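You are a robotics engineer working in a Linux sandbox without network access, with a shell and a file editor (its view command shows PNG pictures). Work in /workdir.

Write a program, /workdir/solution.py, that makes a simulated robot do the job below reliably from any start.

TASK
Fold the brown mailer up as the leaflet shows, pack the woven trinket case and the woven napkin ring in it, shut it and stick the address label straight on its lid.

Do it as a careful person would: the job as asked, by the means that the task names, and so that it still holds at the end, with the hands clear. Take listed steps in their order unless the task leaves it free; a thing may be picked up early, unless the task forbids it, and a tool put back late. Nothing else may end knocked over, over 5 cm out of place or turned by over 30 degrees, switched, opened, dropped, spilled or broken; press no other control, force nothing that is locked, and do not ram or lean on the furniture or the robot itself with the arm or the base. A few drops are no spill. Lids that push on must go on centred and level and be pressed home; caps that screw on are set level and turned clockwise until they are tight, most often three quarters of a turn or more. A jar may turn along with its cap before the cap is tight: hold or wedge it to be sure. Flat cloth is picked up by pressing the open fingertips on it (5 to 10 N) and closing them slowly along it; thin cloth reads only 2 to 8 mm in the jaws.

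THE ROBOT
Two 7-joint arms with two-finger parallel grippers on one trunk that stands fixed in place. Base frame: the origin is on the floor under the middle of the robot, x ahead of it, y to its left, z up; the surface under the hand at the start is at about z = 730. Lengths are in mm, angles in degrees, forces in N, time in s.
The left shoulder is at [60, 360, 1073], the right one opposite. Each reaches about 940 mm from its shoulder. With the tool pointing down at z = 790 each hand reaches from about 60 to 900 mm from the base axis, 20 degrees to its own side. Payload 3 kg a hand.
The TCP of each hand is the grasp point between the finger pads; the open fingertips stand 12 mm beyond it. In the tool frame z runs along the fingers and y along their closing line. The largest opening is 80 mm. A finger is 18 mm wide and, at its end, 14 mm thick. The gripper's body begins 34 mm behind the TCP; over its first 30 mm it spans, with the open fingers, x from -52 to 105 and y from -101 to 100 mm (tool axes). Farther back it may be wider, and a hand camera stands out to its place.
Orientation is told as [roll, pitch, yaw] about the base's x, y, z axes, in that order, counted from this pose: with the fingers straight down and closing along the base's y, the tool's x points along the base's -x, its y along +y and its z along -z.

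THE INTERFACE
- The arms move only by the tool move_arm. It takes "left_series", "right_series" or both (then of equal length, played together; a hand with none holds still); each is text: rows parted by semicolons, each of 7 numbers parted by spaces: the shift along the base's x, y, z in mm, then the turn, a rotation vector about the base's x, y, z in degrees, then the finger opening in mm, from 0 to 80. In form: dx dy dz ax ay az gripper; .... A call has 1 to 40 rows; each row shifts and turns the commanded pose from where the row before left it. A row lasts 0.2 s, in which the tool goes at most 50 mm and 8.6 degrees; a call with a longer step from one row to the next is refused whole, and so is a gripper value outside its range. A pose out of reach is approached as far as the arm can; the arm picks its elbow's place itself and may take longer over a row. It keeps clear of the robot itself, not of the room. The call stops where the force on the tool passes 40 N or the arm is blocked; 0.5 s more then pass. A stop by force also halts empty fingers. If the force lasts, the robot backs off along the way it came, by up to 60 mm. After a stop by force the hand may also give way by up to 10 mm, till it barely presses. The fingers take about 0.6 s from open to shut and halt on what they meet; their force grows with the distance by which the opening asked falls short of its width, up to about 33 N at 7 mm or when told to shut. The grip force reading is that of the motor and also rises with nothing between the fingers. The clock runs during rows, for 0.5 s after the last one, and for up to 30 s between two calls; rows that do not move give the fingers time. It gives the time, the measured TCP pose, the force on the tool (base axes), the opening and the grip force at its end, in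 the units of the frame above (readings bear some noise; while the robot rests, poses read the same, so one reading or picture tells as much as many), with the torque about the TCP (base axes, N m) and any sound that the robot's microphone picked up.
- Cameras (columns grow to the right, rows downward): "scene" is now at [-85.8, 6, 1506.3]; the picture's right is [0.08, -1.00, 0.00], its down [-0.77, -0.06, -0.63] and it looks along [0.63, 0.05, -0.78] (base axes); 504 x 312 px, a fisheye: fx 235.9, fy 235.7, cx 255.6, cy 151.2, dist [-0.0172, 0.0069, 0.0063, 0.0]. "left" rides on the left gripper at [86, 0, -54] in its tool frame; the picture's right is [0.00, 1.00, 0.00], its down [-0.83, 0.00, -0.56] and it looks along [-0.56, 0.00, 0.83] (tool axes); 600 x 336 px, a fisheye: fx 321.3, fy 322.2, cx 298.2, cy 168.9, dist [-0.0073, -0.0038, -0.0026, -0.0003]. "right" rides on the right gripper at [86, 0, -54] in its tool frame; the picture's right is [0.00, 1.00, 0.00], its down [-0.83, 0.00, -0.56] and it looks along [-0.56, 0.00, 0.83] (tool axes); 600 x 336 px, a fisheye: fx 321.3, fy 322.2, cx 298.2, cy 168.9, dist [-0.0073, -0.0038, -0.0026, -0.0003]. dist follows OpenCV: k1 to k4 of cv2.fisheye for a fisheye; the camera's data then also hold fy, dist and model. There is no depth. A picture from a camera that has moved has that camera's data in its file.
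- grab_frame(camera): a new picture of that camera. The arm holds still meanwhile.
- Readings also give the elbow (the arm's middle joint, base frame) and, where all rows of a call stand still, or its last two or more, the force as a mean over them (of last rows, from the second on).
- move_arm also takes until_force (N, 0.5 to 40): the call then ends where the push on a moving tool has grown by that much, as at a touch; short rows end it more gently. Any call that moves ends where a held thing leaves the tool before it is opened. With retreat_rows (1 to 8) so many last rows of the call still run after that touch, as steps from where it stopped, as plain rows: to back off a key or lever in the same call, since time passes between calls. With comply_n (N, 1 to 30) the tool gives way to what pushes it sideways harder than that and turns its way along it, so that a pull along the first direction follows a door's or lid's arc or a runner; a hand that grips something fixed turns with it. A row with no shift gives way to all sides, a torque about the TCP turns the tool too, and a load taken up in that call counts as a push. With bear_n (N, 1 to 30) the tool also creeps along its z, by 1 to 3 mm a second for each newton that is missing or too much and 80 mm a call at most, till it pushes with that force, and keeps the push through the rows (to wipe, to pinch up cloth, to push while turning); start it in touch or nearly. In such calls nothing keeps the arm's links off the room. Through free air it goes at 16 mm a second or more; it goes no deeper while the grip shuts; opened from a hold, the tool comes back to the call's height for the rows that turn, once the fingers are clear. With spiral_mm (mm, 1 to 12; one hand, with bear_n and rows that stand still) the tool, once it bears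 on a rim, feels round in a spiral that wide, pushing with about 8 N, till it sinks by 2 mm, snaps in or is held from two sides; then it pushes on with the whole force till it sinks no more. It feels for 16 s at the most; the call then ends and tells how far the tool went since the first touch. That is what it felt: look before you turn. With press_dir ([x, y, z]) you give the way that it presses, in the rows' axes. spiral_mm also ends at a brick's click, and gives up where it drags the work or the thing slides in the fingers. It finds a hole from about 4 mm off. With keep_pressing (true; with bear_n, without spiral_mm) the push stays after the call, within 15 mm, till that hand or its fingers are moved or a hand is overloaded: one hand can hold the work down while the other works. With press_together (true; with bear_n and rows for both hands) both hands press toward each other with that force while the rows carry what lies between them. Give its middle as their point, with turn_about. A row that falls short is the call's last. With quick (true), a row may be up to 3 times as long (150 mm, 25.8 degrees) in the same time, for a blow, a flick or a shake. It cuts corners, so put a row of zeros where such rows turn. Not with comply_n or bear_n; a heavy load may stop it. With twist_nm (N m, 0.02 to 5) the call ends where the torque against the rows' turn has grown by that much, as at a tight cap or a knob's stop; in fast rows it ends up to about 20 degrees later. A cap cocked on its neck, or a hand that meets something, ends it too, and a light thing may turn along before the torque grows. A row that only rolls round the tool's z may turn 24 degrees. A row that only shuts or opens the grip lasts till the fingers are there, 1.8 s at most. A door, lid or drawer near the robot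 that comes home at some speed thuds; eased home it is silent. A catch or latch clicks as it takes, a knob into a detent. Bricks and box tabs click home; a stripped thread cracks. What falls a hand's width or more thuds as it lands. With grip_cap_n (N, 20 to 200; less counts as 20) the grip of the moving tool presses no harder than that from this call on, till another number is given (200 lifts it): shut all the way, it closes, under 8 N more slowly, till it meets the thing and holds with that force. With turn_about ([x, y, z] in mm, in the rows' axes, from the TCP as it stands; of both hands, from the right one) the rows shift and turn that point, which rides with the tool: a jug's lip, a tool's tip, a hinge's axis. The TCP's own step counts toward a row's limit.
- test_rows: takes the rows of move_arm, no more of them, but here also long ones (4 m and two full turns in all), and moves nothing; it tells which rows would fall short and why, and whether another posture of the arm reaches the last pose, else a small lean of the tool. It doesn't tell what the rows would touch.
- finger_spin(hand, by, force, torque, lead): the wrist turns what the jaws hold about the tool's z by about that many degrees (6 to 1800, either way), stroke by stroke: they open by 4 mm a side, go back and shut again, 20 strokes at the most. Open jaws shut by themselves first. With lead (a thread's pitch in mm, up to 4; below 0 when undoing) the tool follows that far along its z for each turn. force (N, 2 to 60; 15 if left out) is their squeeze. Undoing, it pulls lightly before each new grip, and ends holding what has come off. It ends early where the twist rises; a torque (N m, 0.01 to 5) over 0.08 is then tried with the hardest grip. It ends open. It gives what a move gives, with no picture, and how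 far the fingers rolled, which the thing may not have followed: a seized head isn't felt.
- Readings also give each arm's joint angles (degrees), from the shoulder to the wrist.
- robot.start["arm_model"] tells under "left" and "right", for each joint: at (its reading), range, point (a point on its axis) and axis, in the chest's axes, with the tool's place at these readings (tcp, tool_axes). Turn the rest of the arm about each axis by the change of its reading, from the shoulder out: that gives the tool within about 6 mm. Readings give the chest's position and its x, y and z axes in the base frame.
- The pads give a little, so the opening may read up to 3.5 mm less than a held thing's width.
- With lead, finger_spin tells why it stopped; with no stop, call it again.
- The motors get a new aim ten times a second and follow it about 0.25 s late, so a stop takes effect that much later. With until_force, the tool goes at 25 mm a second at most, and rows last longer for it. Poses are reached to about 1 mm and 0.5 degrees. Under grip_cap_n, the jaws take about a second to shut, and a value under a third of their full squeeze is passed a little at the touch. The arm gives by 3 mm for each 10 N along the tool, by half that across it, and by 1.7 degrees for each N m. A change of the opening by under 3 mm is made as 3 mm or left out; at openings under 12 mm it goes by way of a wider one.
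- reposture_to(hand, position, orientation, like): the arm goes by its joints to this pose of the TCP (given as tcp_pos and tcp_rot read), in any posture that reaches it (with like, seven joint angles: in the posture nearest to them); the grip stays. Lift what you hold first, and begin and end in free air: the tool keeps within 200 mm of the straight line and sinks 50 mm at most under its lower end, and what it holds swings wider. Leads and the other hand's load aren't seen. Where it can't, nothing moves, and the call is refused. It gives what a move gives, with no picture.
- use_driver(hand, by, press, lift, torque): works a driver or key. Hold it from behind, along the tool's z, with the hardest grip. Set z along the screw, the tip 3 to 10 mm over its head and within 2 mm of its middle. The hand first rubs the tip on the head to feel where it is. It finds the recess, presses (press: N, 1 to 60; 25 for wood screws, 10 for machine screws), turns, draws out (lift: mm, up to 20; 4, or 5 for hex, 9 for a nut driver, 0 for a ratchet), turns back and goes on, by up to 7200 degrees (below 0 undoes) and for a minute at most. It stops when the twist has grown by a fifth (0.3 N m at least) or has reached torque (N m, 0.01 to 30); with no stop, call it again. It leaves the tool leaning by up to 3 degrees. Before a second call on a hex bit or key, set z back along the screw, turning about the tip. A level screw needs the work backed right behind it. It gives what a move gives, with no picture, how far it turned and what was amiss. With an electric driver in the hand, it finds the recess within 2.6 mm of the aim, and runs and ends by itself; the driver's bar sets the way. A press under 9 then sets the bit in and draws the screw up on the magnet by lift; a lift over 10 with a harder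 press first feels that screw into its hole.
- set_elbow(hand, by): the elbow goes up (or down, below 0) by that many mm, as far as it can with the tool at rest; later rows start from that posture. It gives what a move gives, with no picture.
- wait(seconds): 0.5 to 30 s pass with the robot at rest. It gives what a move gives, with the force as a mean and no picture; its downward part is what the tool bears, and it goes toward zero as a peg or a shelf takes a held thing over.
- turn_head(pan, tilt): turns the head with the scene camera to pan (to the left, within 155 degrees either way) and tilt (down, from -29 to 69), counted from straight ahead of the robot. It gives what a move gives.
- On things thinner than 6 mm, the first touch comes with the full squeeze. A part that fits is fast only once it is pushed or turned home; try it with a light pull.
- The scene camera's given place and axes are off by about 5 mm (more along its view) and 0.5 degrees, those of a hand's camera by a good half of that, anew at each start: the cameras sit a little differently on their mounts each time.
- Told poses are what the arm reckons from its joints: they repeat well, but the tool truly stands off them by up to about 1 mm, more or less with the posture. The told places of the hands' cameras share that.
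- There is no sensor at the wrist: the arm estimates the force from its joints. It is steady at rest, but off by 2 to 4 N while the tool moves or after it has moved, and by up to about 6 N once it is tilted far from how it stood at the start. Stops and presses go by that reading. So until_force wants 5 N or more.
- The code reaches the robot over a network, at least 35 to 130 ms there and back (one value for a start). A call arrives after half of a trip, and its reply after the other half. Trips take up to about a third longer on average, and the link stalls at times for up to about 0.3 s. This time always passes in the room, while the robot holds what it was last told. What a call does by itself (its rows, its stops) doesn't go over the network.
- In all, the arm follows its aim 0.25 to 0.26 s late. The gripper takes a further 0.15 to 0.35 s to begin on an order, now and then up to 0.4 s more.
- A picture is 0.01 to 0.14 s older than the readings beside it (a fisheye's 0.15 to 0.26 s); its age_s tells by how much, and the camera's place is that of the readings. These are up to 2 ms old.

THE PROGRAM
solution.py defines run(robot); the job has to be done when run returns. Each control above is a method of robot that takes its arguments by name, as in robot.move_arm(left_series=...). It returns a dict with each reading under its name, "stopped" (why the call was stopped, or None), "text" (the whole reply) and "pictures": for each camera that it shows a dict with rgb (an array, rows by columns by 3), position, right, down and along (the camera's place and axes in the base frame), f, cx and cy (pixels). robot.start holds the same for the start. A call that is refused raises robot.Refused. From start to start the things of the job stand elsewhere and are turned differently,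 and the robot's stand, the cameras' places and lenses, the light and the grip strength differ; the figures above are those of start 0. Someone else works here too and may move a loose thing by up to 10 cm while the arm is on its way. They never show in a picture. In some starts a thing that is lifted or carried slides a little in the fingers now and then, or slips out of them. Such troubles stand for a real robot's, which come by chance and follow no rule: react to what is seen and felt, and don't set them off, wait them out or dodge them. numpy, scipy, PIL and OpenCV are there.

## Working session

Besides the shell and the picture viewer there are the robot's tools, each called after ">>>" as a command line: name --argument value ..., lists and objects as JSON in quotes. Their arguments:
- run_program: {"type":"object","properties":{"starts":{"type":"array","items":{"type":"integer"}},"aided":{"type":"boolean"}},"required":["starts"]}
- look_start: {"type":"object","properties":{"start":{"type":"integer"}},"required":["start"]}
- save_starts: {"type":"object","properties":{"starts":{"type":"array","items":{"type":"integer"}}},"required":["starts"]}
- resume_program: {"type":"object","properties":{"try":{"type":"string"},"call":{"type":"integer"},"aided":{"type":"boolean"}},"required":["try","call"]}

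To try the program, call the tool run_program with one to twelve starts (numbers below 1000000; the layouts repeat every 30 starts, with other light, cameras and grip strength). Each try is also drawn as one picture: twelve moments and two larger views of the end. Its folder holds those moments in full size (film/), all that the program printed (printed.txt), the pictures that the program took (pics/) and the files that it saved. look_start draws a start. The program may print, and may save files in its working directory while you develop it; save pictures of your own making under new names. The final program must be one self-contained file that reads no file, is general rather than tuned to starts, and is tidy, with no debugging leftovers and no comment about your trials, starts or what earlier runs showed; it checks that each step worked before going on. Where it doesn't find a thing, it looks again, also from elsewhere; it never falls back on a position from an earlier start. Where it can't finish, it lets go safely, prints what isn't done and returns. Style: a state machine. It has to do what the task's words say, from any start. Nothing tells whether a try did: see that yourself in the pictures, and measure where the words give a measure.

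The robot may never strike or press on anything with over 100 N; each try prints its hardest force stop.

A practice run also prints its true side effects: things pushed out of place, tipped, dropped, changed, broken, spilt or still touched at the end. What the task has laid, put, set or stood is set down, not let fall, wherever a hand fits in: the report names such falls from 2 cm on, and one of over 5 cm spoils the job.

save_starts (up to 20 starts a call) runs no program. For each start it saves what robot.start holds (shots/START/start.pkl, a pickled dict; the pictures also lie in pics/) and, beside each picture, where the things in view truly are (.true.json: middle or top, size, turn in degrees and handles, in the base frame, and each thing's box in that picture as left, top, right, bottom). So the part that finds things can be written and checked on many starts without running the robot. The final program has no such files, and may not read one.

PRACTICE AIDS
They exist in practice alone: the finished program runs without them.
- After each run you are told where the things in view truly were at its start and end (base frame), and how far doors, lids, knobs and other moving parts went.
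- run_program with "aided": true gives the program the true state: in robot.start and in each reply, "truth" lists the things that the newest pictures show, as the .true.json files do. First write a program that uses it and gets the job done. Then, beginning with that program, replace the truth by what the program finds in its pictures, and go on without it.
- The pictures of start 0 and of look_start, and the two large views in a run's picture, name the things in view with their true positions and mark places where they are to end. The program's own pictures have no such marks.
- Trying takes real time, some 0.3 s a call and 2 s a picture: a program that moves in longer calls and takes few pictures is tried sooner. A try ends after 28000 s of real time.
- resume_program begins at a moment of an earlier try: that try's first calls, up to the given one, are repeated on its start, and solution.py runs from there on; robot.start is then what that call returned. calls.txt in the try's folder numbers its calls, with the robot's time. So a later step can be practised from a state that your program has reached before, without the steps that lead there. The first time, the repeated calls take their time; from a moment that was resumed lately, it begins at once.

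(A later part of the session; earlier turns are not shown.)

>>> run_program --starts '[43,38,39,44,46,50,51,55]' --aided true

```text
start 43: the program ran to its end; ended at 834 s after 503 calls; force stops 0; side effects: none; picture: runs/087_start43/film.png
truly, at the start (base frame, mm): brown mailer middle [552.0, 26.0, 731.0], turned 3.0 degrees; woven trinket case middle [578.0, 342.0, 741.0], turned -22.0 degrees; brown mailer inside top [552.0, 30.0, 733.0], turned 3.0 degrees; woven napkin ring middle [394.0, 310.0, 740.0], turned -106.0 degrees; address label middle [665.0, -166.0, 805.0], turned -93.0 degrees; brown mailer left front ear middle [444.0, -59.0, 731.0], turned to -0.0 degrees (shut 90.0, open 0.0); brown mailer front wall middle [557.0, -54.0, 731.0], turned to 0.0 degrees (shut 90.0, open 0.0); brown mailer left outer wall middle [430.0, 19.0, 731.0], turned to -0.0 degrees (shut 90.0, open 0.0); brown mailer tuck flap middle [538.0, 259.0, 731.0], turned to -0.0 degrees (shut 90.0, open 0.0); brown mailer left wall top middle [398.0, 17.0, 731.0], turned to -0.0 degrees (shut 90.0, open 0.0); brown mailer left inner wall middle [367.0, 15.0, 731.0], turned to -0.0 degrees (shut 90.0, open 0.0); brown mailer right lid wing middle [645.0, 191.0, 731.0], turned to 0.0 degrees (shut 90.0, open 0.0); brown mailer lid middle [542.0, 184.0, 731.0], turned to -0.0 degrees (shut 90.0, open 0.0); brown mailer left back ear middle [435.0, 98.0, 731.0], turned to 0.0 degrees (shut 90.0, open 0.0); brown mailer back wall middle [547.0, 106.0, 731.0], turned to -0.0 degrees (shut 90.0, open 0.0); brown mailer right front ear middle [669.0, -46.0, 731.0], turned to -0.0 degrees (shut 90.0, open 0.0)
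truly, at the end (base frame, mm): address label middle [452.0, 58.0, 788.0], turned -93.0 degrees; brown mailer left wall top middle [450.0, 172.0, 789.0], turned to 89.1 degrees (shut 90.0, open 0.0); brown mailer left outer wall middle [450.0, 175.0, 760.0], turned to 89.5 degrees (shut 90.0, open 0.0); brown mailer left inner wall middle [450.0, 168.0, 761.0], turned to 90.2 degrees (shut 90.0, open 0.0); brown mailer left lid wing middle [451.0, 164.0, 766.0], turned to 90.8 degrees (shut 90.0, open 0.0); label feeder middle [708.0, -168.0, 767.0], turned -93.0 degrees; brown mailer lid middle [446.0, 82.0, 786.0], turned to 91.5 degrees (shut 90.0, open 0.0); brown mailer back wall middle [496.0, 79.0, 760.0], turned to 91.2 degrees (shut 90.0, open 0.0)
truly, parts that move: brown mailer left front ear turns from 90 (shut) to 0 (open) degrees: -0 at the start, -0 to 154 on the way, 89.4 at the end; brown mailer front wall turns from 90 (shut) to 0 (open) degrees: 0 at the start, 0 to 90.3 on the way, 89.3 at the end; brown mailer left outer wall turns from 90 (shut) to 0 (open) degrees: -0 at the start, -2.2 to 90.6 on the way, 89.5 at the end; brown mailer tuck flap turns from 90 (shut) to 0 (open) degrees: -0 at the start, -0.2 to 129.4 on the way, 88 at the end; brown mailer left wall top turns from 90 (shut) to 0 (open) degrees: -0 at the start, -0 to 91.5 on the way, 89.1 at the end; brown mailer left inner wall turns from 90 (shut) to 0 (open) degrees: -0 at the start, -0 to 122.7 on the way, 90.2 at the end; brown mailer right lid wing turns from 90 (shut) to 0 (open) degrees: 0 at the start, 0 to 172 on the way, 92.3 at the end; brown mailer lid turns from 90 (shut) to 0 (open) degrees: -0 at the start, -1.9 to 91.5 on the way, 91.5 at the end

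start 38: the program ran to its end; ended at 688 s after 412 calls; force stops 0; side effects: none; picture: runs/087_start38/film.png
truly, at the start (base frame, mm): brown mailer middle [444.0, 18.0, 731.0], turned -122.0 degrees; woven trinket case middle [615.0, 271.0, 741.0], turned -90.0 degrees; brown mailer inside top [447.0, 16.0, 733.0], turned -122.0 degrees; woven napkin ring middle [492.0, 325.0, 740.0], turned 134.0 degrees; address label middle [450.0, -346.0, 805.0], turned -80.0 degrees; brown mailer left inner wall middle [543.0, 174.0, 731.0], turned to -0.0 degrees (shut 90.0, open 0.0); brown mailer left front ear middle [438.0, 155.0, 731.0], turned to -0.0 degrees (shut 90.0, open 0.0); brown mailer left wall top middle [527.0, 148.0, 731.0], turned to -0.0 degrees (shut 90.0, open 0.0); brown mailer left outer wall middle [509.0, 121.0, 731.0], turned to -0.0 degrees (shut 90.0, open 0.0); label feeder middle [492.0, -339.0, 767.0], turned -80.0 degrees; brown mailer right lid wing middle [523.0, -154.0, 731.0], turned to 0.0 degrees (shut 90.0, open 0.0); brown mailer right back ear middle [450.0, -119.0, 731.0], turned to 0.0 degrees (shut 90.0, open 0.0); brown mailer tuck flap middle [641.0, -107.0, 731.0], turned to -0.0 degrees (shut 90.0, open 0.0); brown mailer lid middle [578.0, -67.0, 731.0], turned to -0.0 degrees (shut 90.0, open 0.0); brown mailer left back ear middle [571.0, 71.0, 731.0], turned to 0.0 degrees (shut 90.0, open 0.0); brown mailer front wall middle [377.0, 61.0, 731.0], turned to 0.0 degrees (shut 90.0, open 0.0)
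truly, at the end (base frame, mm): address label middle [493.0, 115.0, 788.0], turned -91.0 degrees; label feeder middle [492.0, -339.0, 767.0], turned -80.0 degrees; brown mailer left wall top middle [488.0, 235.0, 789.0], turned to 88.1 degrees (shut 90.0, open 0.0); brown mailer left outer wall middle [488.0, 238.0, 760.0], turned to 89.5 degrees (shut 90.0, open 0.0); brown mailer left lid wing middle [489.0, 227.0, 766.0], turned to 90.7 degrees (shut 90.0, open 0.0); brown mailer left inner wall middle [488.0, 231.0, 761.0], turned to 91.2 degrees (shut 90.0, open 0.0); brown mailer lid middle [488.0, 145.0, 786.0], turned to 91.5 degrees (shut 90.0, open 0.0); brown mailer back wall middle [538.0, 144.0, 760.0], turned to 91.1 degrees (shut 90.0, open 0.0); brown mailer tuck flap middle [439.0, 145.0, 759.0], turned to 88.0 degrees (shut 90.0, open 0.0); brown mailer front wall middle [436.0, 145.0, 760.0], turned to 89.3 degrees (shut 90.0, open 0.0)
truly, parts that move: brown mailer left inner wall turns from 90 (shut) to 0 (open) degrees: -0 at the start, -0 to 117.3 on the way, 91.2 at the end; brown mailer left front ear turns from 90 (shut) to 0 (open) degrees: -0 at the start, -0 to 155.6 on the way, 89.4 at the end; brown mailer left wall top turns from 90 (shut) to 0 (open) degrees: -0 at the start, -0 to 89 on the way, 88.1 at the end; brown mailer left outer wall turns from 90 (shut) to 0 (open) degrees: -0 at the start, -2.5 to 90.5 on the way, 89.5 at the end; brown mailer right lid wing turns from 90 (shut) to 0 (open) degrees: 0 at the start, -0.1 to 172 on the way, 89.3 at the end; brown mailer right back ear turns from 90 (shut) to 0 (open) degrees: 0 at the start, 0 to 147.8 on the way, 89.4 at the end; brown mailer tuck flap turns from 90 (shut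) to 0 (open) degrees: -0 at the start, -0 to 127.7 on the way, 88 at the end; brown mailer lid turns from 90 (shut) to 0 (open) degrees: -0 at the start, -1.7 to 91.5 on the way, 91.5 at the end

start 39: the program ran to its end; ended at 752 s after 483 calls; force stops 1, the hardest at 40 N; side effects: order label is still touched; picture: runs/087_start39/film.png
truly, at the start (base frame, mm): brown mailer middle [486.0, 32.0, 731.0], turned -66.0 degrees; woven trinket case middle [587.0, 332.0, 741.0], turned 96.0 degrees; brown mailer inside top [490.0, 34.0, 733.0], turned -66.0 degrees; woven napkin ring middle [486.0, 348.0, 740.0], turned 73.0 degrees; address label middle [523.0, -303.0, 805.0], turned -75.0 degrees; label feeder middle [565.0, -291.0, 767.0], turned -75.0 degrees; brown mailer right inner wall middle [562.0, -136.0, 731.0], turned to -0.0 degrees (shut 90.0, open 0.0); brown mailer right wall top middle [549.0, -108.0, 731.0], turned to -0.0 degrees (shut 90.0, open 0.0); brown mailer right outer wall middle [536.0, -79.0, 731.0], turned to -0.0 degrees (shut 90.0, open 0.0); brown mailer right front ear middle [460.0, -103.0, 731.0], turned to -0.0 degrees (shut 90.0, open 0.0); brown mailer left lid wing middle [589.0, 191.0, 731.0], turned to 0.0 degrees (shut 90.0, open 0.0); brown mailer left back ear middle [511.0, 167.0, 731.0], turned to 0.0 degrees (shut 90.0, open 0.0); brown mailer right back ear middle [604.0, -38.0, 731.0], turned to 0.0 degrees (shut 90.0, open 0.0); brown mailer left inner wall middle [410.0, 201.0, 731.0], turned to -0.0 degrees (shut 90.0, open 0.0); brown mailer left wall top middle [423.0, 172.0, 731.0], turned to -0.0 degrees (shut 90.0, open 0.0); brown mailer left outer wall middle [436.0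, 143.0, 731.0], turned to -0.0 degrees (shut 90.0, open 0.0)
truly, at the end (base frame, mm): address label middle [479.0, -437.0, 983.0], turned -90.0 degrees; label feeder middle [565.0, -291.0, 767.0], turned -75.0 degrees; brown mailer left wall top middle [510.0, 247.0, 789.0], turned to 88.9 degrees (shut 90.0, open 0.0); brown mailer left outer wall middle [510.0, 250.0, 760.0], turned to 89.5 degrees (shut 90.0, open 0.0); brown mailer left lid wing middle [512.0, 238.0, 766.0], turned to 91.5 degrees (shut 90.0, open 0.0); brown mailer left inner wall middle [510.0, 243.0, 761.0], turned to 90.4 degrees (shut 90.0, open 0.0); brown mailer lid middle [513.0, 156.0, 786.0], turned to 91.5 degrees (shut 90.0, open 0.0); brown mailer front wall middle [461.0, 155.0, 760.0], turned to 89.3 degrees (shut 90.0, open 0.0); brown mailer right wall top middle [514.0, 66.0, 788.0], turned to 92.0 degrees (shut 90.0, open 0.0)
truly, parts that move: brown mailer right inner wall turns from 90 (shut) to 0 (open) degrees: -0 at the start, -0 to 110.3 on the way, 87.3 at the end; brown mailer right wall top turns from 90 (shut) to 0 (open) degrees: -0 at the start, -0 to 98 on the way, 92 at the end; brown mailer right outer wall turns from 90 (shut) to 0 (open) degrees: -0 at the start, -0 to 90.5 on the way, 89.5 at the end; brown mailer right front ear turns from 90 (shut) to 0 (open) degrees: -0 at the start, -0 to 157.9 on the way, 89.4 at the end; brown mailer left lid wing turns from 90 (shut) to 0 (open) degrees: 0 at the start, 0 to 172 on the way, 91.5 at the end; brown mailer left back ear turns from 90 (shut) to 0 (open) degrees: 0 at the start, -1.5 to 149 on the way, 89.4 at the end; brown mailer right back ear turns from 90 (shut) to 0 (open) degrees: 0 at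 the start, 0 to 149.5 on the way, 89.4 at the end; brown mailer left inner wall turns from 90 (shut) to 0 (open) degrees: -0 at the start, -0 to 118.7 on the way, 90.4 at the end

start 44: the program ran to its end; ended at 681 s after 396 calls; force stops 0; side effects: none; picture: runs/087_start44/film.png
truly, at the start (base frame, mm): brown mailer middle [397.0, -55.0, 731.0], turned -105.0 degrees; woven trinket case middle [676.0, 191.0, 741.0], turned -106.0 degrees; brown mailer inside top [401.0, -56.0, 733.0], turned -105.0 degrees; woven napkin ring middle [563.0, 184.0, 740.0], turned 71.0 degrees; address label middle [461.0, -329.0, 805.0], turned -73.0 degrees; label feeder middle [502.0, -316.0, 767.0], turned -73.0 degrees; brown mailer right lid wing middle [524.0, -196.0, 731.0], turned to 0.0 degrees (shut 90.0, open 0.0); brown mailer right back ear middle [444.0, -184.0, 731.0], turned to 0.0 degrees (shut 90.0, open 0.0); brown mailer left inner wall middle [446.0, 124.0, 731.0], turned to -0.0 degrees (shut 90.0, open 0.0); brown mailer left wall top middle [438.0, 94.0, 731.0], turned to -0.0 degrees (shut 90.0, open 0.0); brown mailer right wall top middle [357.0, -203.0, 731.0], turned to -0.0 degrees (shut 90.0, open 0.0); brown mailer right inner wall middle [349.0, -233.0, 731.0], turned to -0.0 degrees (shut 90.0, open 0.0); brown mailer right outer wall middle [365.0, -172.0, 731.0], turned to -0.0 degrees (shut 90.0, open 0.0); brown mailer left back ear middle [503.0, 33.0, 731.0], turned to 0.0 degrees (shut 90.0, open 0.0); brown mailer left outer wall middle [430.0, 63.0, 731.0], turned to -0.0 degrees (shut 90.0, open 0.0); brown mailer lid middle [550.0, -96.0, 731.0], turned to -0.0 degrees (shut 90.0, open 0.0)
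truly, at the end (base frame, mm): address label middle [513.0, 136.0, 788.0], turned -90.0 degrees; label feeder middle [502.0, -316.0, 767.0], turned -73.0 degrees; brown mailer left wall top middle [508.0, 256.0, 789.0], turned to 90.2 degrees (shut 90.0, open 0.0); brown mailer left outer wall middle [508.0, 259.0, 760.0], turned to 89.5 degrees (shut 90.0, open 0.0); brown mailer left inner wall middle [508.0, 252.0, 761.0], turned to 89.0 degrees (shut 90.0, open 0.0); brown mailer lid middle [508.0, 165.0, 786.0], turned to 91.5 degrees (shut 90.0, open 0.0); brown mailer back wall middle [558.0, 165.0, 760.0], turned to 91.2 degrees (shut 90.0, open 0.0); brown mailer front wall middle [456.0, 165.0, 760.0], turned to 89.3 degrees (shut 90.0, open 0.0); brown mailer tuck flap middle [459.0, 165.0, 759.0], turned to 88.0 degrees (shut 90.0, open 0.0); brown mailer right wall top middle [507.0, 75.0, 788.0], turned to 90.9 degrees (shut 90.0, open 0.0); brown mailer right lid wing middle [508.0, 83.0, 765.0], turned to 89.0 degrees (shut 90.0, open 0.0); brown mailer right inner wall middle [507.0, 79.0, 761.0], turned to 88.4 degrees (shut 90.0, open 0.0)
truly, parts that move: brown mailer right lid wing turns from 90 (shut) to 0 (open) degrees: 0 at the start, -1.2 to 172 on the way, 89 at the end; brown mailer right back ear turns from 90 (shut) to 0 (open) degrees: 0 at the start, -0.1 to 147.4 on the way, 89.4 at the end; brown mailer left inner wall turns from 90 (shut) to 0 (open) degrees: -0 at the start, -0 to 116.8 on the way, 89 at the end; brown mailer left wall top turns from 90 (shut) to 0 (open) degrees: -0 at the start, -0 to 91.7 on the way, 90.2 at the end; brown mailer right wall top turns from 90 (shut) to 0 (open) degrees: -0 at the start, -0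 to 98 on the way, 90.9 at the end; brown mailer right inner wall turns from 90 (shut) to 0 (open) degrees: -0 at the start, -0 to 111.2 on the way, 88.4 at the end; brown mailer right outer wall turns from 90 (shut) to 0 (open) degrees: -0 at the start, -0 to 90.5 on the way, 89.5 at the end; brown mailer left back ear turns from 90 (shut) to 0 (open) degrees: 0 at the start, -1.7 to 148.8 on the way, 89.4 at the end

start 46: the program ran to its end; ended at 634 s after 364 calls; force stops 0; side effects: none; picture: runs/087_start46/film.png
truly, at the start (base frame, mm): brown mailer middle [441.0, 0.0, 731.0], turned -92.0 degrees; woven trinket case middle [489.0, 316.0, 741.0], turned 160.0 degrees; brown mailer inside top [445.0, -1.0, 733.0], turned -92.0 degrees; woven napkin ring middle [690.0, 290.0, 740.0], turned 143.0 degrees; address label middle [676.0, -205.0, 805.0], turned -113.0 degrees; brown mailer left inner wall middle [448.0, 184.0, 731.0], turned to -0.0 degrees (shut 90.0, open 0.0); label feeder middle [716.0, -221.0, 767.0], turned -113.0 degrees; brown mailer left wall top middle [447.0, 153.0, 731.0], turned to -0.0 degrees (shut 90.0, open 0.0); brown mailer right lid wing middle [595.0, -110.0, 731.0], turned to 0.0 degrees (shut 90.0, open 0.0); brown mailer left back ear middle [524.0, 109.0, 731.0], turned to 0.0 degrees (shut 90.0, open 0.0); brown mailer left outer wall middle [446.0, 122.0, 731.0], turned to -0.0 degrees (shut 90.0, open 0.0); brown mailer left lid wing middle [604.0, 96.0, 731.0], turned to 0.0 degrees (shut 90.0, open 0.0); brown mailer right back ear middle [515.0, -116.0, 731.0], turned to 0.0 degrees (shut 90.0, open 0.0); brown mailer tuck flap middle [674.0, -10.0, 731.0], turned to -0.0 degrees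 (shut 90.0, open 0.0); brown mailer lid middle [599.0, -7.0, 731.0], turned to -0.0 degrees (shut 90.0, open 0.0); brown mailer left front ear middle [367.0, 115.0, 731.0], turned to -0.0 degrees (shut 90.0, open 0.0)
truly, at the end (base frame, mm): address label middle [457.0, -7.0, 788.0], turned -96.0 degrees; label feeder middle [716.0, -221.0, 767.0], turned -113.0 degrees; brown mailer left wall top middle [460.0, 106.0, 789.0], turned to 86.7 degrees (shut 90.0, open 0.0); brown mailer left outer wall middle [460.0, 109.0, 760.0], turned to 89.5 degrees (shut 90.0, open 0.0); brown mailer left inner wall middle [460.0, 102.0, 761.0], turned to 92.5 degrees (shut 90.0, open 0.0); brown mailer left lid wing middle [460.0, 97.0, 766.0], turned to 91.1 degrees (shut 90.0, open 0.0); brown mailer right wall top middle [444.0, -74.0, 788.0], turned to 91.4 degrees (shut 90.0, open 0.0)
truly, parts that move: brown mailer left inner wall turns from 90 (shut) to 0 (open) degrees: -0 at the start, -0 to 120.7 on the way, 92.5 at the end; brown mailer left wall top turns from 90 (shut) to 0 (open) degrees: -0 at the start, -0 to 87.2 on the way, 86.7 at the end; brown mailer right lid wing turns from 90 (shut) to 0 (open) degrees: 0 at the start, -0.5 to 172 on the way, 94.3 at the end; brown mailer left back ear turns from 90 (shut) to 0 (open) degrees: 0 at the start, -1.3 to 147.2 on the way, 89.4 at the end; brown mailer left outer wall turns from 90 (shut) to 0 (open) degrees: -0 at the start, -2.2 to 90.5 on the way, 89.5 at the end; brown mailer left lid wing turns from 90 (shut) to 0 (open) degrees: 0 at the start, -1 to 172 on the way, 91.1 at the end; brown mailer right back ear turns from 90 (shut) to 0 (open) degrees: 0 at the start, -0.4 to 147.9 on the way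, 89.4 at the end; brown mailer tuck flap turns from 90 (shut) to 0 (open) degrees: -0 at the start, -0 to 128.6 on the way, 88 at the end

start 50: the program ran to its end; ended at 712 s after 409 calls; force stops 0; side effects: none; picture: runs/087_start50/film.png
truly, at the start (base frame, mm): brown mailer middle [461.0, -12.0, 731.0], turned -117.0 degrees; woven trinket case middle [440.0, 251.0, 741.0], turned -120.0 degrees; brown mailer inside top [465.0, -14.0, 733.0], turned -117.0 degrees; woven napkin ring middle [695.0, 302.0, 740.0], turned 161.0 degrees; address label middle [613.0, -329.0, 805.0], turned -69.0 degrees; brown mailer left inner wall middle [544.0, 153.0, 731.0], turned to -0.0 degrees (shut 90.0, open 0.0); brown mailer left wall top middle [530.0, 125.0, 731.0], turned to -0.0 degrees (shut 90.0, open 0.0); label feeder middle [653.0, -314.0, 767.0], turned -69.0 degrees; brown mailer left outer wall middle [516.0, 97.0, 731.0], turned to -0.0 degrees (shut 90.0, open 0.0); brown mailer left front ear middle [441.0, 124.0, 731.0], turned to -0.0 degrees (shut 90.0, open 0.0); brown mailer right lid wing middle [557.0, -175.0, 731.0], turned to 0.0 degrees (shut 90.0, open 0.0); brown mailer right back ear middle [481.0, -148.0, 731.0], turned to 0.0 degrees (shut 90.0, open 0.0); brown mailer left back ear middle [582.0, 53.0, 731.0], turned to 0.0 degrees (shut 90.0, open 0.0); brown mailer lid middle [603.0, -83.0, 731.0], turned to -0.0 degrees (shut 90.0, open 0.0); brown mailer tuck flap middle [670.0, -117.0, 731.0], turned to -0.0 degrees (shut 90.0, open 0.0); brown mailer right wall top middle [392.0, -150.0, 731.0], turned to -0.0 degrees (shut 90.0, open 0.0)
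truly, at the end (base frame, mm): address label middle [516.0, 56.0, 788.0], turned -91.0 degrees; label feeder middle [653.0, -314.0, 767.0], turned -69.0 degrees; brown mailer left wall top middle [513.0, 174.0, 788.0], turned to 90.5 degrees (shut 90.0, open 0.0); brown mailer left outer wall middle [513.0, 178.0, 760.0], turned to 89.5 degrees (shut 90.0, open 0.0); brown mailer left inner wall middle [513.0, 171.0, 761.0], turned to 88.8 degrees (shut 90.0, open 0.0); brown mailer lid middle [512.0, 84.0, 786.0], turned to 91.5 degrees (shut 90.0, open 0.0); brown mailer back wall middle [563.0, 84.0, 760.0], turned to 91.2 degrees (shut 90.0, open 0.0); brown mailer front wall middle [460.0, 85.0, 760.0], turned to 89.3 degrees (shut 90.0, open 0.0); brown mailer tuck flap middle [463.0, 85.0, 759.0], turned to 88.0 degrees (shut 90.0, open 0.0)
truly, parts that move: brown mailer left inner wall turns from 90 (shut) to 0 (open) degrees: -0 at the start, -0 to 119.7 on the way, 88.8 at the end; brown mailer left wall top turns from 90 (shut) to 0 (open) degrees: -0 at the start, -0 to 91.6 on the way, 90.5 at the end; brown mailer left outer wall turns from 90 (shut) to 0 (open) degrees: -0 at the start, -2.4 to 90.7 on the way, 89.5 at the end; brown mailer left front ear turns from 90 (shut) to 0 (open) degrees: -0 at the start, -0 to 157.4 on the way, 89.4 at the end; brown mailer right lid wing turns from 90 (shut) to 0 (open) degrees: 0 at the start, 0 to 172 on the way, 90.7 at the end; brown mailer right back ear turns from 90 (shut) to 0 (open) degrees: 0 at the start, -0.2 to 147.1 on the way, 89.4 at the end; brown mailer left back ear turns from 90 (shut) to 0 (open) degrees: 0 at the start, -1.6 to 150.6 on the way, 89.4 at the end; brown mailer lid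 turns from 90 (shut) to 0 (open) degrees: -0 at the start, -1.8 to 91.5 on the way, 91.5 at the end

start 51: the program ran to its end; ended at 782 s after 482 calls; force stops 0; side effects: none; picture: runs/087_start51/film.png
truly, at the start (base frame, mm): brown mailer middle [545.0, -70.0, 731.0], turned 62.0 degrees; woven trinket case middle [464.0, 148.0, 741.0], turned -40.0 degrees; brown mailer inside top [541.0, -69.0, 733.0], turned 62.0 degrees; woven napkin ring middle [624.0, 257.0, 740.0], turned -25.0 degrees; address label middle [499.0, -373.0, 805.0], turned -90.0 degrees; brown mailer right lid wing middle [453.0, 95.0, 731.0], turned to -0.0 degrees (shut 90.0, open 0.0); brown mailer right back ear middle [528.0, 66.0, 731.0], turned to 0.0 degrees (shut 90.0, open 0.0); label feeder middle [542.0, -373.0, 767.0], turned -90.0 degrees; brown mailer right inner wall middle [632.0, 93.0, 731.0], turned to 0.0 degrees (shut 90.0, open 0.0); brown mailer right wall top middle [617.0, 65.0, 731.0], turned to 0.0 degrees (shut 90.0, open 0.0); brown mailer right outer wall middle [602.0, 37.0, 731.0], turned to -0.0 degrees (shut 90.0, open 0.0); brown mailer lid middle [405.0, 4.0, 731.0], turned to -0.0 degrees (shut 90.0, open 0.0); brown mailer left front ear middle [561.0, -207.0, 731.0], turned to -0.0 degrees (shut 90.0, open 0.0); brown mailer back wall middle [474.0, -33.0, 731.0], turned to -0.0 degrees (shut 90.0, open 0.0); brown mailer tuck flap middle [339.0, 39.0, 731.0], turned to -0.0 degrees (shut 90.0, open 0.0); leaflet middle [848.0, -211.0, 863.0], turned -91.0 degrees
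truly, at the end (base frame, mm): address label middle [523.0, 86.0, 788.0], turned -94.0 degrees; label feeder middle [542.0, -373.0, 767.0], turned -91.0 degrees; brown mailer left wall top middle [528.0, 204.0, 789.0], turned to 88.5 degrees (shut 90.0, open 0.0); brown mailer left outer wall middle [528.0, 208.0, 760.0], turned to 89.5 degrees (shut 90.0, open 0.0); brown mailer left inner wall middle [528.0, 200.0, 761.0], turned to 90.8 degrees (shut 90.0, open 0.0); brown mailer left lid wing middle [528.0, 196.0, 766.0], turned to 91.1 degrees (shut 90.0, open 0.0); brown mailer lid middle [522.0, 114.0, 786.0], turned to 91.5 degrees (shut 90.0, open 0.0); brown mailer front wall middle [469.0, 118.0, 760.0], turned to 89.3 degrees (shut 90.0, open 0.0); brown mailer tuck flap middle [472.0, 118.0, 759.0], turned to 88.0 degrees (shut 90.0, open 0.0); brown mailer back wall middle [572.0, 110.0, 760.0], turned to 91.2 degrees (shut 90.0, open 0.0); leaflet middle [848.0, -211.0, 863.0], turned -91.0 degrees
truly, parts that move: brown mailer right lid wing turns from 90 (shut) to 0 (open) degrees: -0 at the start, -0.6 to 172 on the way, 89 at the end; brown mailer right back ear turns from 90 (shut) to 0 (open) degrees: 0 at the start, 0 to 148 on the way, 89.4 at the end; brown mailer right inner wall turns from 90 (shut) to 0 (open) degrees: 0 at the start, 0 to 109.6 on the way, 87.7 at the end; brown mailer right wall top turns from 90 (shut) to 0 (open) degrees: 0 at the start, 0 to 98.3 on the way, 91.5 at the end; brown mailer right outer wall turns from 90 (shut) to 0 (open) degrees: -0 at the start, -0 to 90.5 on the way, 89.5 at the end; brown mailer lid turns from 90 (shut) to 0 (open) degrees: -0 at the start, -1.8 to 91.5 on the way, 91.5 at the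 end; brown mailer left front ear turns from 90 (shut) to 0 (open) degrees: -0 at the start, -0 to 155.1 on the way, 89.4 at the end; brown mailer back wall turns from 90 (shut) to 0 (open) degrees: -0 at the start, -0 to 138.7 on the way, 91.2 at the end

start 55: the program ran to its end; ended at 698 s after 408 calls; force stops 0; side effects: none; picture: runs/087_start55/film.png
truly, at the start (base frame, mm): brown mailer middle [361.0, 90.0, 731.0], turned -104.0 degrees; woven trinket case middle [363.0, 390.0, 741.0], turned 35.0 degrees; brown mailer inside top [365.0, 89.0, 733.0], turned -104.0 degrees; woven napkin ring middle [530.0, 282.0, 740.0], turned 101.0 degrees; address label middle [534.0, -292.0, 805.0], turned -71.0 degrees; brown mailer right back ear middle [410.0, -38.0, 731.0], turned to 0.0 degrees (shut 90.0, open 0.0); brown mailer right outer wall middle [332.0, -29.0, 731.0], turned to -0.0 degrees (shut 90.0, open 0.0); brown mailer right wall top middle [324.0, -60.0, 731.0], turned to -0.0 degrees (shut 90.0, open 0.0); brown mailer right lid wing middle [491.0, -48.0, 731.0], turned to 0.0 degrees (shut 90.0, open 0.0); brown mailer right inner wall middle [317.0, -90.0, 731.0], turned to -0.0 degrees (shut 90.0, open 0.0); brown mailer back wall middle [439.0, 71.0, 731.0], turned to -0.0 degrees (shut 90.0, open 0.0); brown mailer lid middle [515.0, 52.0, 731.0], turned to -0.0 degrees (shut 90.0, open 0.0); brown mailer left inner wall middle [405.0, 269.0, 731.0], turned to -0.0 degrees (shut 90.0, open 0.0); brown mailer right front ear middle [258.0, -1.0, 731.0], turned to -0.0 degrees (shut 90.0, open 0.0); brown mailer left wall top middle [397.0, 239.0, 731.0], turned to -0.0 degrees (shut 90.0, open 0.0); brown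 mailer left back ear middle [464.0, 180.0, 731.0], turned to 0.0 degrees (shut 90.0, open 0.0)
truly, at the end (base frame, mm): address label middle [503.0, 113.0, 788.0], turned -89.0 degrees; label feeder middle [575.0, -278.0, 767.0], turned -71.0 degrees; brown mailer left wall top middle [500.0, 225.0, 788.0], turned to 91.1 degrees (shut 90.0, open 0.0); brown mailer left outer wall middle [500.0, 228.0, 760.0], turned to 89.5 degrees (shut 90.0, open 0.0); brown mailer left lid wing middle [501.0, 216.0, 766.0], turned to 90.7 degrees (shut 90.0, open 0.0); brown mailer left inner wall middle [500.0, 221.0, 761.0], turned to 88.2 degrees (shut 90.0, open 0.0); brown mailer lid middle [501.0, 135.0, 786.0], turned to 91.5 degrees (shut 90.0, open 0.0); brown mailer back wall middle [551.0, 135.0, 760.0], turned to 91.2 degrees (shut 90.0, open 0.0); brown mailer front wall middle [449.0, 134.0, 760.0], turned to 89.3 degrees (shut 90.0, open 0.0); brown mailer tuck flap middle [452.0, 134.0, 759.0], turned to 88.0 degrees (shut 90.0, open 0.0)
truly, parts that move: brown mailer right back ear turns from 90 (shut) to 0 (open) degrees: 0 at the start, 0 to 147.4 on the way, 89.4 at the end; brown mailer right outer wall turns from 90 (shut) to 0 (open) degrees: -0 at the start, -0 to 90.5 on the way, 89.5 at the end; brown mailer right wall top turns from 90 (shut) to 0 (open) degrees: -0 at the start, -0 to 98.1 on the way, 91.5 at the end; brown mailer right lid wing turns from 90 (shut) to 0 (open) degrees: 0 at the start, -0.4 to 172 on the way, 97.1 at the end; brown mailer right inner wall turns from 90 (shut) to 0 (open) degrees: -0 at the start, -0 to 109.7 on the way, 87.7 at the end; brown mailer back wall turns from 90 (shut) to 0 (open) degrees: -0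 at the start, -0 to 138.8 on the way, 91.2 at the end; brown mailer lid turns from 90 (shut) to 0 (open) degrees: -0 at the start, -1.5 to 91.5 on the way, 91.5 at the end; brown mailer left inner wall turns from 90 (shut) to 0 (open) degrees: -0 at the start, -0 to 115 on the way, 88.2 at the end
```

```bash
cd /workdir; fin/S 087 200; sed -n '/^== take_label/,$p' runs/087_start39/log.txt | head -70 | cut -c1-260
```

```text
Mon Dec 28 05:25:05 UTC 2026
## runs/087_start38
make_room: the jaws missed the trinket case
The mailer is packed and labelled.
END t688 label[493,115,788,-91,3] mailer[487,145,731,-91,0] Lwing=91 Ltop=88 lid=92 Rwing=89 Rtop=92 tuck=88 ring[476,93,743,143,0] case[477,172,744,-96,0]
## runs/087_start39
right_ears: out of reach, approached as far as the arm can: row 2 (row 2: joint 5, 6 at its end (1 is at the shoulder); short by 10.0 mm and 1.0
371 t647 take_labe r[0,-24,84] g0.4 F[1,-5,1] | label[526,-301,814,-75,0] !! stopped in row 8 (right hand): the force on the tool passed its limit at 40 N 
take_label: stopped in row 8 (right hand): the force on the tool passed its limit at 40 N 
take_label: the label is nowhere to be seen
take_label: the label is nowhere to be seen
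take_label: the label is nowhere to be seen
take_label: the label is nowhere to be seen
Not done: sticking the label on
END t752 label[479,-437,983,-90,90] mailer[512,156,731,-89,0] Lwing=92 Ltop=89 lid=92 Rwing=92 Rtop=92 tuck=88 ring[504,104,743,79,0] case[503,185,744,100,0]
## runs/087_start43
right_ears: out of reach, approached as far as the arm can: row 2 (row 2: joint 6, 7 at its end (1 is at the shoulder); short by 20.0 mm and 5.0
The mailer is packed and labelled.
END t834 label[452,58,788,-93,3] mailer[446,82,731,-93,0] Lwing=91 Ltop=89 lid=92 Rwing=92 Rtop=91 tuck=88 ring[440,31,743,-81,0] case[438,111,744,-23,0]
## runs/087_start44
The mailer is packed and labelled.
END t681 label[513,136,788,-90,3] mailer[507,165,731,-90,0] Lwing=92 Ltop=90 lid=92 Rwing=89 Rtop=91 tuck=88 ring[499,114,743,84,0] case[498,198,744,-90,0]
## runs/087_start46
The mailer is packed and labelled.
END t634 label[457,-7,788,-96,3] mailer[452,16,731,-95,0] Lwing=91 Ltop=87 lid=92 Rwing=94 Rtop=91 tuck=88 ring[442,-31,743,140,0] case[446,51,744,158,0]
## runs/087_start50
make_room: the jaws missed the trinket case
The mailer is packed and labelled.
END t712 label[516,56,788,-91,3] mailer[512,84,731,-91,0] Lwing=91 Ltop=90 lid=92 Rwing=91 Rtop=91 tuck=88 ring[504,33,743,167,0] case[500,113,744,-125,0]
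## runs/087_start51
The mailer is packed and labelled.
END t782 label[523,86,788,-94,3] mailer[521,114,731,-94,0] Lwing=91 Ltop=88 lid=92 Rwing=89 Rtop=92 tuck=88 ring[509,62,743,-17,0] case[512,143,744,-47,0]
## runs/087_start55
make_room: the fingers met the napkin ring
The mailer is packed and labelled.
END t698 label[503,113,788,-89,3] mailer[500,135,731,-90,0] Lwing=91 Ltop=91 lid=92 Rwing=97 Rtop=92 tuck=88 ring[493,89,743,103,0] case[490,166,744,37,0]
== take_label call 361 t626 cpu7 [-11   0  37 142   0  38  27] [ 50   5 -26 137  28  35 -88]
362 t630 take_labe l[-261,21,190] g79.9 F[1,0,-1] |   J[[-13,1,2,140,22,44,-116]]
363 t632 take_labe r[60,0,203] g39.8 F[0,-1,-1] |   J[[36,-1,-35,140,0,41,-104]]
364 t634 untwist r[60,0,203] g39.8 F[1,-1,0] |   J[[36,-1,-35,140,-1,41,-104]]
   fit 366 LABEL ['right'] q1.00 [ 524.6 -301.1  -74.8] moved [ 0.9 -0.7  3.2] err [-1.4  2.   0.2]
   way 56.333333333333336 -20 [ -17.5    7.6   26.3  156.1 -150.4   36.8   58.3]
367 t641 pose_for_ r[-1,20,190] g39.8 F[1,-1,-1] |   J[[-5,-1,12,147,-137,21,44]]
368 test every row is in reach
369 t643 take_labe r[-1,-40,101] g39.8 F[0,-1,-2] |   J[[-4,7,13,156,-151,36,61]]
370 t644 take_labe r[0,-22,77] g39.8 F[1,-4,-3] |   J[[-4,14,13,152,-151,39,60]]
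371 t647 take_labe r[0,-24,84] g0.4 F[1,-5,1] | label[526,-301,814,-75,0] !! stopped in row 8 (right hand): the force on the tool passed its limit at 40 N (the readings are from after the stop); the commanded pose is now the measured one  J[[-4,12,13,153,-151,
take_label: stopped in row 8 (right hand): the force on the tool passed its limit at 40 N (the readings are from after the stop); the commanded pose is now the measured one
372 t648 withdraw l[-692,189,190] g79.9 F[2,-1,-1] |   J[[-13,1,2,140,22,43,-116]]
373 test every row is in reach
374 t649 rise l[-692,189,228] g79.9 F[1,0,-2] |   J[[-13,-4,2,139,20,49,-114]]
375 test every row is in reach
376 t651 rise r[0,-25,232] g0.4 F[1,-3,-5] | label[517,-304,943,-75,46]  J[[-7,-15,12,155,-135,14,41]]
== take_label call 376 t651 cpu10 [ -13   -4    2  139   20   49 -114] [  -7  -15   12  155 -135   14   41]
377 t653 take_labe l[-259,20,191] g79.9 F[1,1,-2] |   J[[-13,1,2,140,22,44,-116]]
378 t656 take_labe r[60,0,204] g40.3 F[-1,-2,-2] | label[521,-359,908,-74,88]  J[[19,-1,-18,140,0,41,-105]]
379 t657 untwist r[60,0,202] g40.3 F[0,-1,-1] |   J[[19,0,-18,140,0,40,-105]]
382 t661 rest l[-439,520,278] g79.9 F[2,0,1] r[440,519,278] g79.9 F[0,-1,-3] | label[482,-429,983,-90,85]  J[[-14,-10,4,138,1,52,-101],[12,-11,-22,138,-5,52,-96]]
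383 t662 untwist r[440,520,277] g79.9 F[1,-1,-3] | label[480,-432,982,-90,90]  J[[-17,-10,7,138,2,52,-101]]
392 pic scene label[480,-435,982,-90,90]
take_label: the label is nowhere to be seen
399 t677 withdraw l[-716,191,278] g79.9 F[1,-1,0] |   J[[-14,-10,4,138,1,52,-101]]
400 test every row is in reach
401 t678 rise l[-716,191,278] g79.9 F[1,-1,0] |   J[[-14,-10,4,138,1,52,-101]]
402 t679 withdraw r[132,-41,277] g79.9 F[1,-1,-3] |   J[[-17,-10,7,138,2,52,-101]]
403 test every row is in reach
404 t679 rise r[133,-41,277] g79.9 F[1,-1,-3] |   J[[-17,-10,7,138,2,52,-101]]
== take_label call 404 t679 cpu13 [ -14  -10    4  138    1   52 -101] [ -17  -10    7  138    2   52 -101]
405 t681 take_labe l[-260,19,190] g79.9 F[1,1,-2] |   J[[-12,1,1,140,22,44,-115]]
406 t683 take_labe r[60,0,203] g40.0 F[-1,-2,-1] | label[518,-361,907,-75,92]  J[[-12,0,12,140,0,41,-105]]
408 pic right label[521,-361,908,-75,88]
409 t686 rest l[-439,521,278] g79.9 F[0,1,-1] r[440,520,278] g79.9 F[-2,-3,-1] | label[476,-435,983,-90,96]  J[[-14,-10,4,138,0,52,-100],[-16,-10,6,138,1,52,-101]]
412 pic scene label[479,-435,983,-90,90]
take_label: the label is nowhere to be seen
425 t700 withdraw l[-716,190,278] g79.9 F[0,1,-1] |   J[[-14,-10,4,138,0,52,-100]]
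426 test every row is in reach
427 t701 rise l[-716,190,278] g79.9 F[0,1,-1] |   J[[-14,-10,4,138,0,52,-100]]
428 t702 withdraw r[133,-41,278] g79.9 F[-2,-2,-2] |   J[[-16,-10,6,138,1,52,-101]]
429 test every row is in reach
430 t703 rise r[133,-41,278] g79.9 F[-2,-2,-2] |   J[[-16,-10,6,138,1,52,-101]]
== take_label call 430 t703 cpu15 [ -14  -10    4  138    0   52 -100] [ -16  -10    6  138    1   52 -101]
431 t704 take_labe l[-260,19,190] g79.9 F[0,0,-1] |   J[[-12,1,1,140,22,44,-116]]
432 t706 take_labe r[60,0,203] g40.0 F[-1,-1,-1] | label[524,-360,908,-75,85]  J[[-10,0,11,140,0,41,-105]]
434 pic right label[521,-361,908,-75,88]
435 t710 rest l[-440,520,277] g79.9 F[2,0,-2] r[440,520,278] g79.9 F[0,-2,-2] | label[483,-434,983,-90,84]  J[[-13,-10,3,138,1,52,-101],[-15,-10,5,138,1,52,-101]]
438 pic scene label[479,-435,983,-90,91]
take_label: the label is nowhere to be seen
451 t724 withdraw l[-716,190,277] g79.9 F[2,0,-2] |   J[[-13,-10,3,138,1,52,-101]]
452 test every row is in reach
453 t725 rise l[-716,190,277] g79.9 F[2,0,-2] |   J[[-13,-10,3,138,1,52,-101]]
454 t726 withdraw r[132,-41,278] g79.9 F[-1,-2,-3] |   J[[-15,-10,5,138,1,52,-101]]
455 test every row is in reach
456 t727 rise r[132,-41,278] g79.9 F[-1,-2,-3] |   J[[-15,-10,5,138,1,52,-101]]
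== take_label call 456 t727 cpu18 [ -13  -10    3  138    1   52 -101] [ -15  -10    5  138    1   52 -101]
457 t728 take_labe l[-259,20,191] g79.9 F[2,-1,-2] |   J[[-11,1,0,140,21,44,-116]]
458 t730 take_labe r[60,0,202] g40.0 F[0,-2,-2] | label[518,-363,907,-75,93]  J[[-9,0,10,140,0,40,-105]]
460 pic right label[521,-362,907,-75,88]
461 t733 rest l[-440,520,278] g79.9 F[2,0,-2] r[441,520,278] g79.9 F[-1,0,-2] | label[477,-434,983,-90,94]  J[[-12,-10,3,138,0,52,-100],[-18,-10,8,138,2,52,-101]]
464 pic scene label[479,-435,983,-90,90]
take_label: the label is nowhere to be seen
477 t748 withdraw l[-716,190,278] g79.9 F[2,-1,-2] |   J[[-12,-10,3,138,0,52,-100]]
478 test every row is in reach
479 t748 rise l[-716,190,278] g79.9 F[2,-1,-2] |   J[[-12,-10,3,138,0,52,-100]]
480 t749 withdraw r[133,-41,278] g79.9 F[0,0,-2] |   J[[-18,-10,8,138,2,52,-101]]
481 test every row is in reach
482 t750 rise r[133,-41,278] g79.9 F[0,0,-2] |   J[[-18,-10,8,138,2,52,-101]]
```

```bash
cd /workdir; for s in 39 43; do grep -B9 -A12 "^right_ears: " runs/087_start$s/log.txt | cut -c1-150,330-; grep -B1 "^right_ears: " runs/087_start$s/log.txt | grep -o 'J\[\[.*'; done; for s in 38 50 55; do grep -B9 "^make_room: " runs/087_start$s/log.txt | cut -c1-170; done
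```

```text
   fit 83 R1 ['right'] q0.70 [500.8 168.3 -89.9] moved [-3.3 -0.2  0.1] err [-2.3 -0.2  0.1]
84 t131 untwist r[203,-10,180] g79.9 F[1,-1,-2] |   J[[37,13,2,125,-9,48,-45]]
85 test every row is in reach
86 t132 fold_ears l[-62,-53,29] g2.7 F[0,0,8] |   J[[-13,22,24,156,-8,-2,-73]]
87 t134 fold_ears r[172,66,37] g36.4 F[0,-1,-2] |   J[[6,41,28,116,56,18,-118]]
88 t140 fold_ears r[69,6,33] g36.4 F[1,-2,-3] | back=73 RbackEar=118  J[[19,48,34,103,113,-6,-124]]
89 t143 fold_ears r[166,19,32] g0.0 F[0,-3,-5] | RbackEar=59  J[[31,51,12,86,164,-32,-140]]
90 t144 fold_ears r[158,19,30] g0.0 F[0,-2,-1] |  !! right hand out of reach, approached as far as the arm can: row 2 (row 2: joint 5, 6 at its end (1
91 t145 fold_ears l[-62,-52,29] g2.7 F[1,3,3] |   J[[-13,22,24,156,-8,-2,-73]]
right_ears: out of reach, approached as far as the arm can: row 2 (row 2: joint 5, 6 at its end (1 is at the shoulder); short by 10.0 mm and 1.0
92 test right hand would fall short: row 1, 2, 3, 4, 5 (row 1: joint 5, 6 at its end (1 is at the shoulder); short by 21.0 mm and 1.0 degrees; another
93 t150 rise r[159,19,228] g0.0 F[-2,-3,-3] |   J[[42,9,-3,127,1,31,27]]
== right_ears call 93 t150 cpu4 [-13  22  24 156  -8  -2 -73] [ 42   9  -3 127   1  31  27]
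94 t153 locate_he r[199,-10,180] g79.6 F[-1,-3,0] |   J[[35,14,4,124,-10,49,-44]]
   fit 96 R1 ['right'] q0.81 [500.7 168.1 -90.1] moved [ 0.2 -0.  -0.2] err [-2.1 -0.3 -0.1]
97 test every row is in reach
98 t155 fold_ears l[-62,-53,29] g2.7 F[1,-1,17] |   J[[-13,22,24,156,-9,-2,-73]]
99 t157 fold_ears r[171,66,37] g35.6 F[-1,-3,-1] |   J[[0,44,34,117,47,14,-112]]
100 t162 fold_ears r[68,6,33] g35.6 F[1,-1,-3] | RbackEar=120  J[[3,59,54,111,70,-21,-93]]
101 t165 fold_ears r[165,20,32] g0.0 F[0,-3,-3] | RbackEar=62  J[[62,37,-19,123,45,14,-5]]
102 t167 fold_ears r[105,18,27] g0.0 F[3,-1,-2] | back=70 RbackEar=94  J[[68,42,-22,115,43,18,2]]
103 t169 fold_ears r[72,39,27] g0.0 F[-1,-5,-3] | back=60 RbackEar=150  J[[68,46,-23,106,41,22,6]]
J[[-13,22,24,156,-8,-2,-73]]
   holder 2.9 [-1.1 -0.3 12. ] [ 0.  -0.3  0.3]
177 t258 fold_ears r[159,0,70] g0.0 F[0,-2,0] | RbackEar=87  J[[11,33,34,120,135,-25,-111]]
178 t261 fold_ears r[123,-129,26] g79.5 F[0,-1,1] |   J[[20,27,35,140,119,-3,-160]]
179 t266 fold_ears r[67,-75,26] g79.8 F[0,-1,1] | RfrontEar=156  J[[4,47,53,125,108,-22,-161]]
180 t271 fold_ears r[67,-75,27] g79.8 F[0,-1,2] |   J[[4,47,53,125,109,-22,-161]]
181 t273 fold_ears r[134,-72,30] g79.5 F[-1,0,1] | RfrontEar=90  J[[-5,40,53,134,111,-16,-166]]
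182 t274 fold_ears r[160,-72,111] g79.5 F[-2,-1,1] |   J[[-28,43,76,136,119,-30,-178]]
183 t275 fold_ears l[-64,-53,26] g2.9 F[1,-1,1] |   J[[10,21,16,159,-11,-8,-54]]
184 t276 locate_he r[172,-53,131] g79.5 F[-1,-1,1] |  !! right hand out of reach, approached as far as the arm can: row 2 (row 2: joint 6, 7 at its en
right_ears: out of reach, approached as far as the arm can: row 2 (row 2: joint 6, 7 at its end (1 is at the shoulder); short by 20.0 mm and 5.0
185 t277 withdraw r[172,-53,131] g79.5 F[-1,-1,1] |   J[[-11,29,55,125,152,-33,-208]]
186 test right hand would fall short: row 1, 2, 3 (row 1: joint 6, 7 at its end (1 is at the shoulder); short by 28.0 mm and 0.0 degrees; another post
187 t281 rise r[171,-53,228] g79.5 F[-1,-1,1] |   J[[36,-16,1,154,16,35,-65]]
== right_ears call 187 t281 cpu14 [ 11  21  16 159 -11  -8 -54] [ 36 -16   1 154  16  35 -65]
188 t282 locate_he r[201,-10,180] g79.5 F[0,-2,0] |   J[[29,-2,5,144,-9,42,-48]]
   fit 190 R1 ['right'] q0.99 [441.6  78.1 -90. ] moved [-0.4 -0.4  0.2] err [-1.1 -1.4 -0. ]
191 test every row is in reach
192 t284 fold_ears l[-63,-52,26] g2.9 F[0,-3,11] |   J[[11,22,16,159,-10,-8,-55]]
193 t286 fold_ears r[172,65,37] g36.2 F[-1,0,3] |   J[[14,29,12,131,80,27,-141]]
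194 t291 fold_ears r[70,5,33] g36.0 F[1,-1,2] | RbackEar=112 RfrontEar=143  J[[27,32,17,125,130,11,-134]]
195 t295 fold_ears r[166,20,31] g0.0 F[2,-1,1] | RbackEar=87 RfrontEar=90  J[[51,27,-8,140,58,3,-23]]
196 t296 fold_ears r[106,17,26] g0.0 F[2,-2,1] | RbackEar=91  J[[61,31,-14,134,52,6,-11]]
J[[-11,29,55,125,152,-33,-208]]
   fit 16 LABEL ['right'] q0.64 [ 449.4 -346.5  -79.6] moved [-10.   -5.7  -0.8] err [ 0.4 -0.7  0.4]
   fit 16 LABEL ['left'] q0.00 [ 456.9 -355.2  -78.9] moved [0. 0. 0.] err [10.3  5.2  1.1]
   fit 16 LABEL ['right'] q1.00 [ 450.  -345.5  -79.9] moved [-10.8  -4.9  -1.1] err [-0.5  0.1  0.1]
== make_room call 16 t23 cpu3 [ 15 -13  15 148   5  44  27] [ 16 -16  10 151   4  44  23]
17 t28 pick l[0,0,100] g72.0 F[0,1,0] |   J[[5,25,4,122,-3,33,10]]
   thing 19 trinket case [617.6 267.5] err [ 2.6 -3.5]
20 t30 pick l[0,0,32] g72.0 F[-1,1,0] | case[582,321,741,-94,0]  J[[6,33,3,122,-4,25,12]]
21 t32 feel_down l[0,1,10] g72.0 F[-1,1,0] | case[563,351,741,-94,0]  J[[6,36,3,121,-4,23,12]]
22 t33 pick l[0,1,10] g0.0 F[-1,1,0] |   J[[6,36,3,121,-4,23,12]]
make_room: the jaws missed the trinket case
   fit 16 LABEL ['right'] q0.96 [ 613.  -328.9  -69. ] moved [ 2.1  2.8 -1.8] err [-0.1  0.   0. ]
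   fit 16 LABEL ['left'] q1.00 [ 614.3 -333.7  -68.5] moved [ 7.   2.1 -1.3] err [ 4.9 -0.5  0.5]
   fit 16 LABEL ['right'] q0.79 [ 613.1 -329.4  -68.9] moved [ 2.5  2.8 -1.6] err [ 0.4 -0.   0.1]
== make_room call 16 t24 cpu3 [ 19 -11  13 146   4  44  30] [ 14 -17  10 152   4  44  21]
17 t28 pick l[0,1,100] g72.0 F[0,0,1] |   J[[11,4,3,157,0,20,15]]
   thing 19 trinket case [443.1 249.8] err [ 3.1 -1.2]
20 t30 pick l[0,1,33] g72.0 F[2,0,-1] | case[477,266,741,-122,0]  J[[13,18,2,154,-4,8,19]]
21 t32 feel_down l[0,1,9] g72.0 F[1,-1,0] | case[501,276,741,-124,0]  J[[14,22,1,153,-4,5,19]]
22 t33 pick l[0,1,9] g0.0 F[1,-1,0] |   J[[14,22,1,153,-4,5,19]]
make_room: the jaws missed the trinket case
   fit 16 LABEL ['left'] q0.00 [ 544.  -296.6  -72. ] moved [0. 0. 0.] err [ 7.6  8.  -1. ]
   fit 16 LABEL ['right'] q0.96 [ 533.4 -293.8  -72. ] moved [-5.9 -9.2  0.1] err [ 1.5 -1.1 -1. ]
   fit 16 LABEL ['left'] q0.00 [ 544.  -296.6  -72. ] moved [0. 0. 0.] err [ 7.6  8.  -1. ]
   fit 16 LABEL ['right'] q1.00 [ 534.5 -293.5  -72. ] moved [-5.9 -8.2 -0. ] err [ 1.6 -0.  -1. ]
== make_room call 16 t24 cpu3 [  9 -19  10 154   5  44  15] [ 23  -8  14 143   2  45  34]
17 t28 pick l[-22,1,101] g22.0 F[0,1,1] |   J[[3,14,4,141,-2,26,9]]
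   thing 19 napkin ring [532.2 284.3] err [2.2 2.3]
20 t30 pick l[-22,0,32] g22.0 F[-1,1,0] | ring[535,316,741,98,0]  J[[4,24,2,140,-4,16,10]]
21 t32 feel_down l[-22,0,21] g22.0 F[0,1,0] | ring[538,341,740,92,0] !! touch  J[[4,26,2,140,-4,14,10]]
make_room: the fingers met the napkin ring
```

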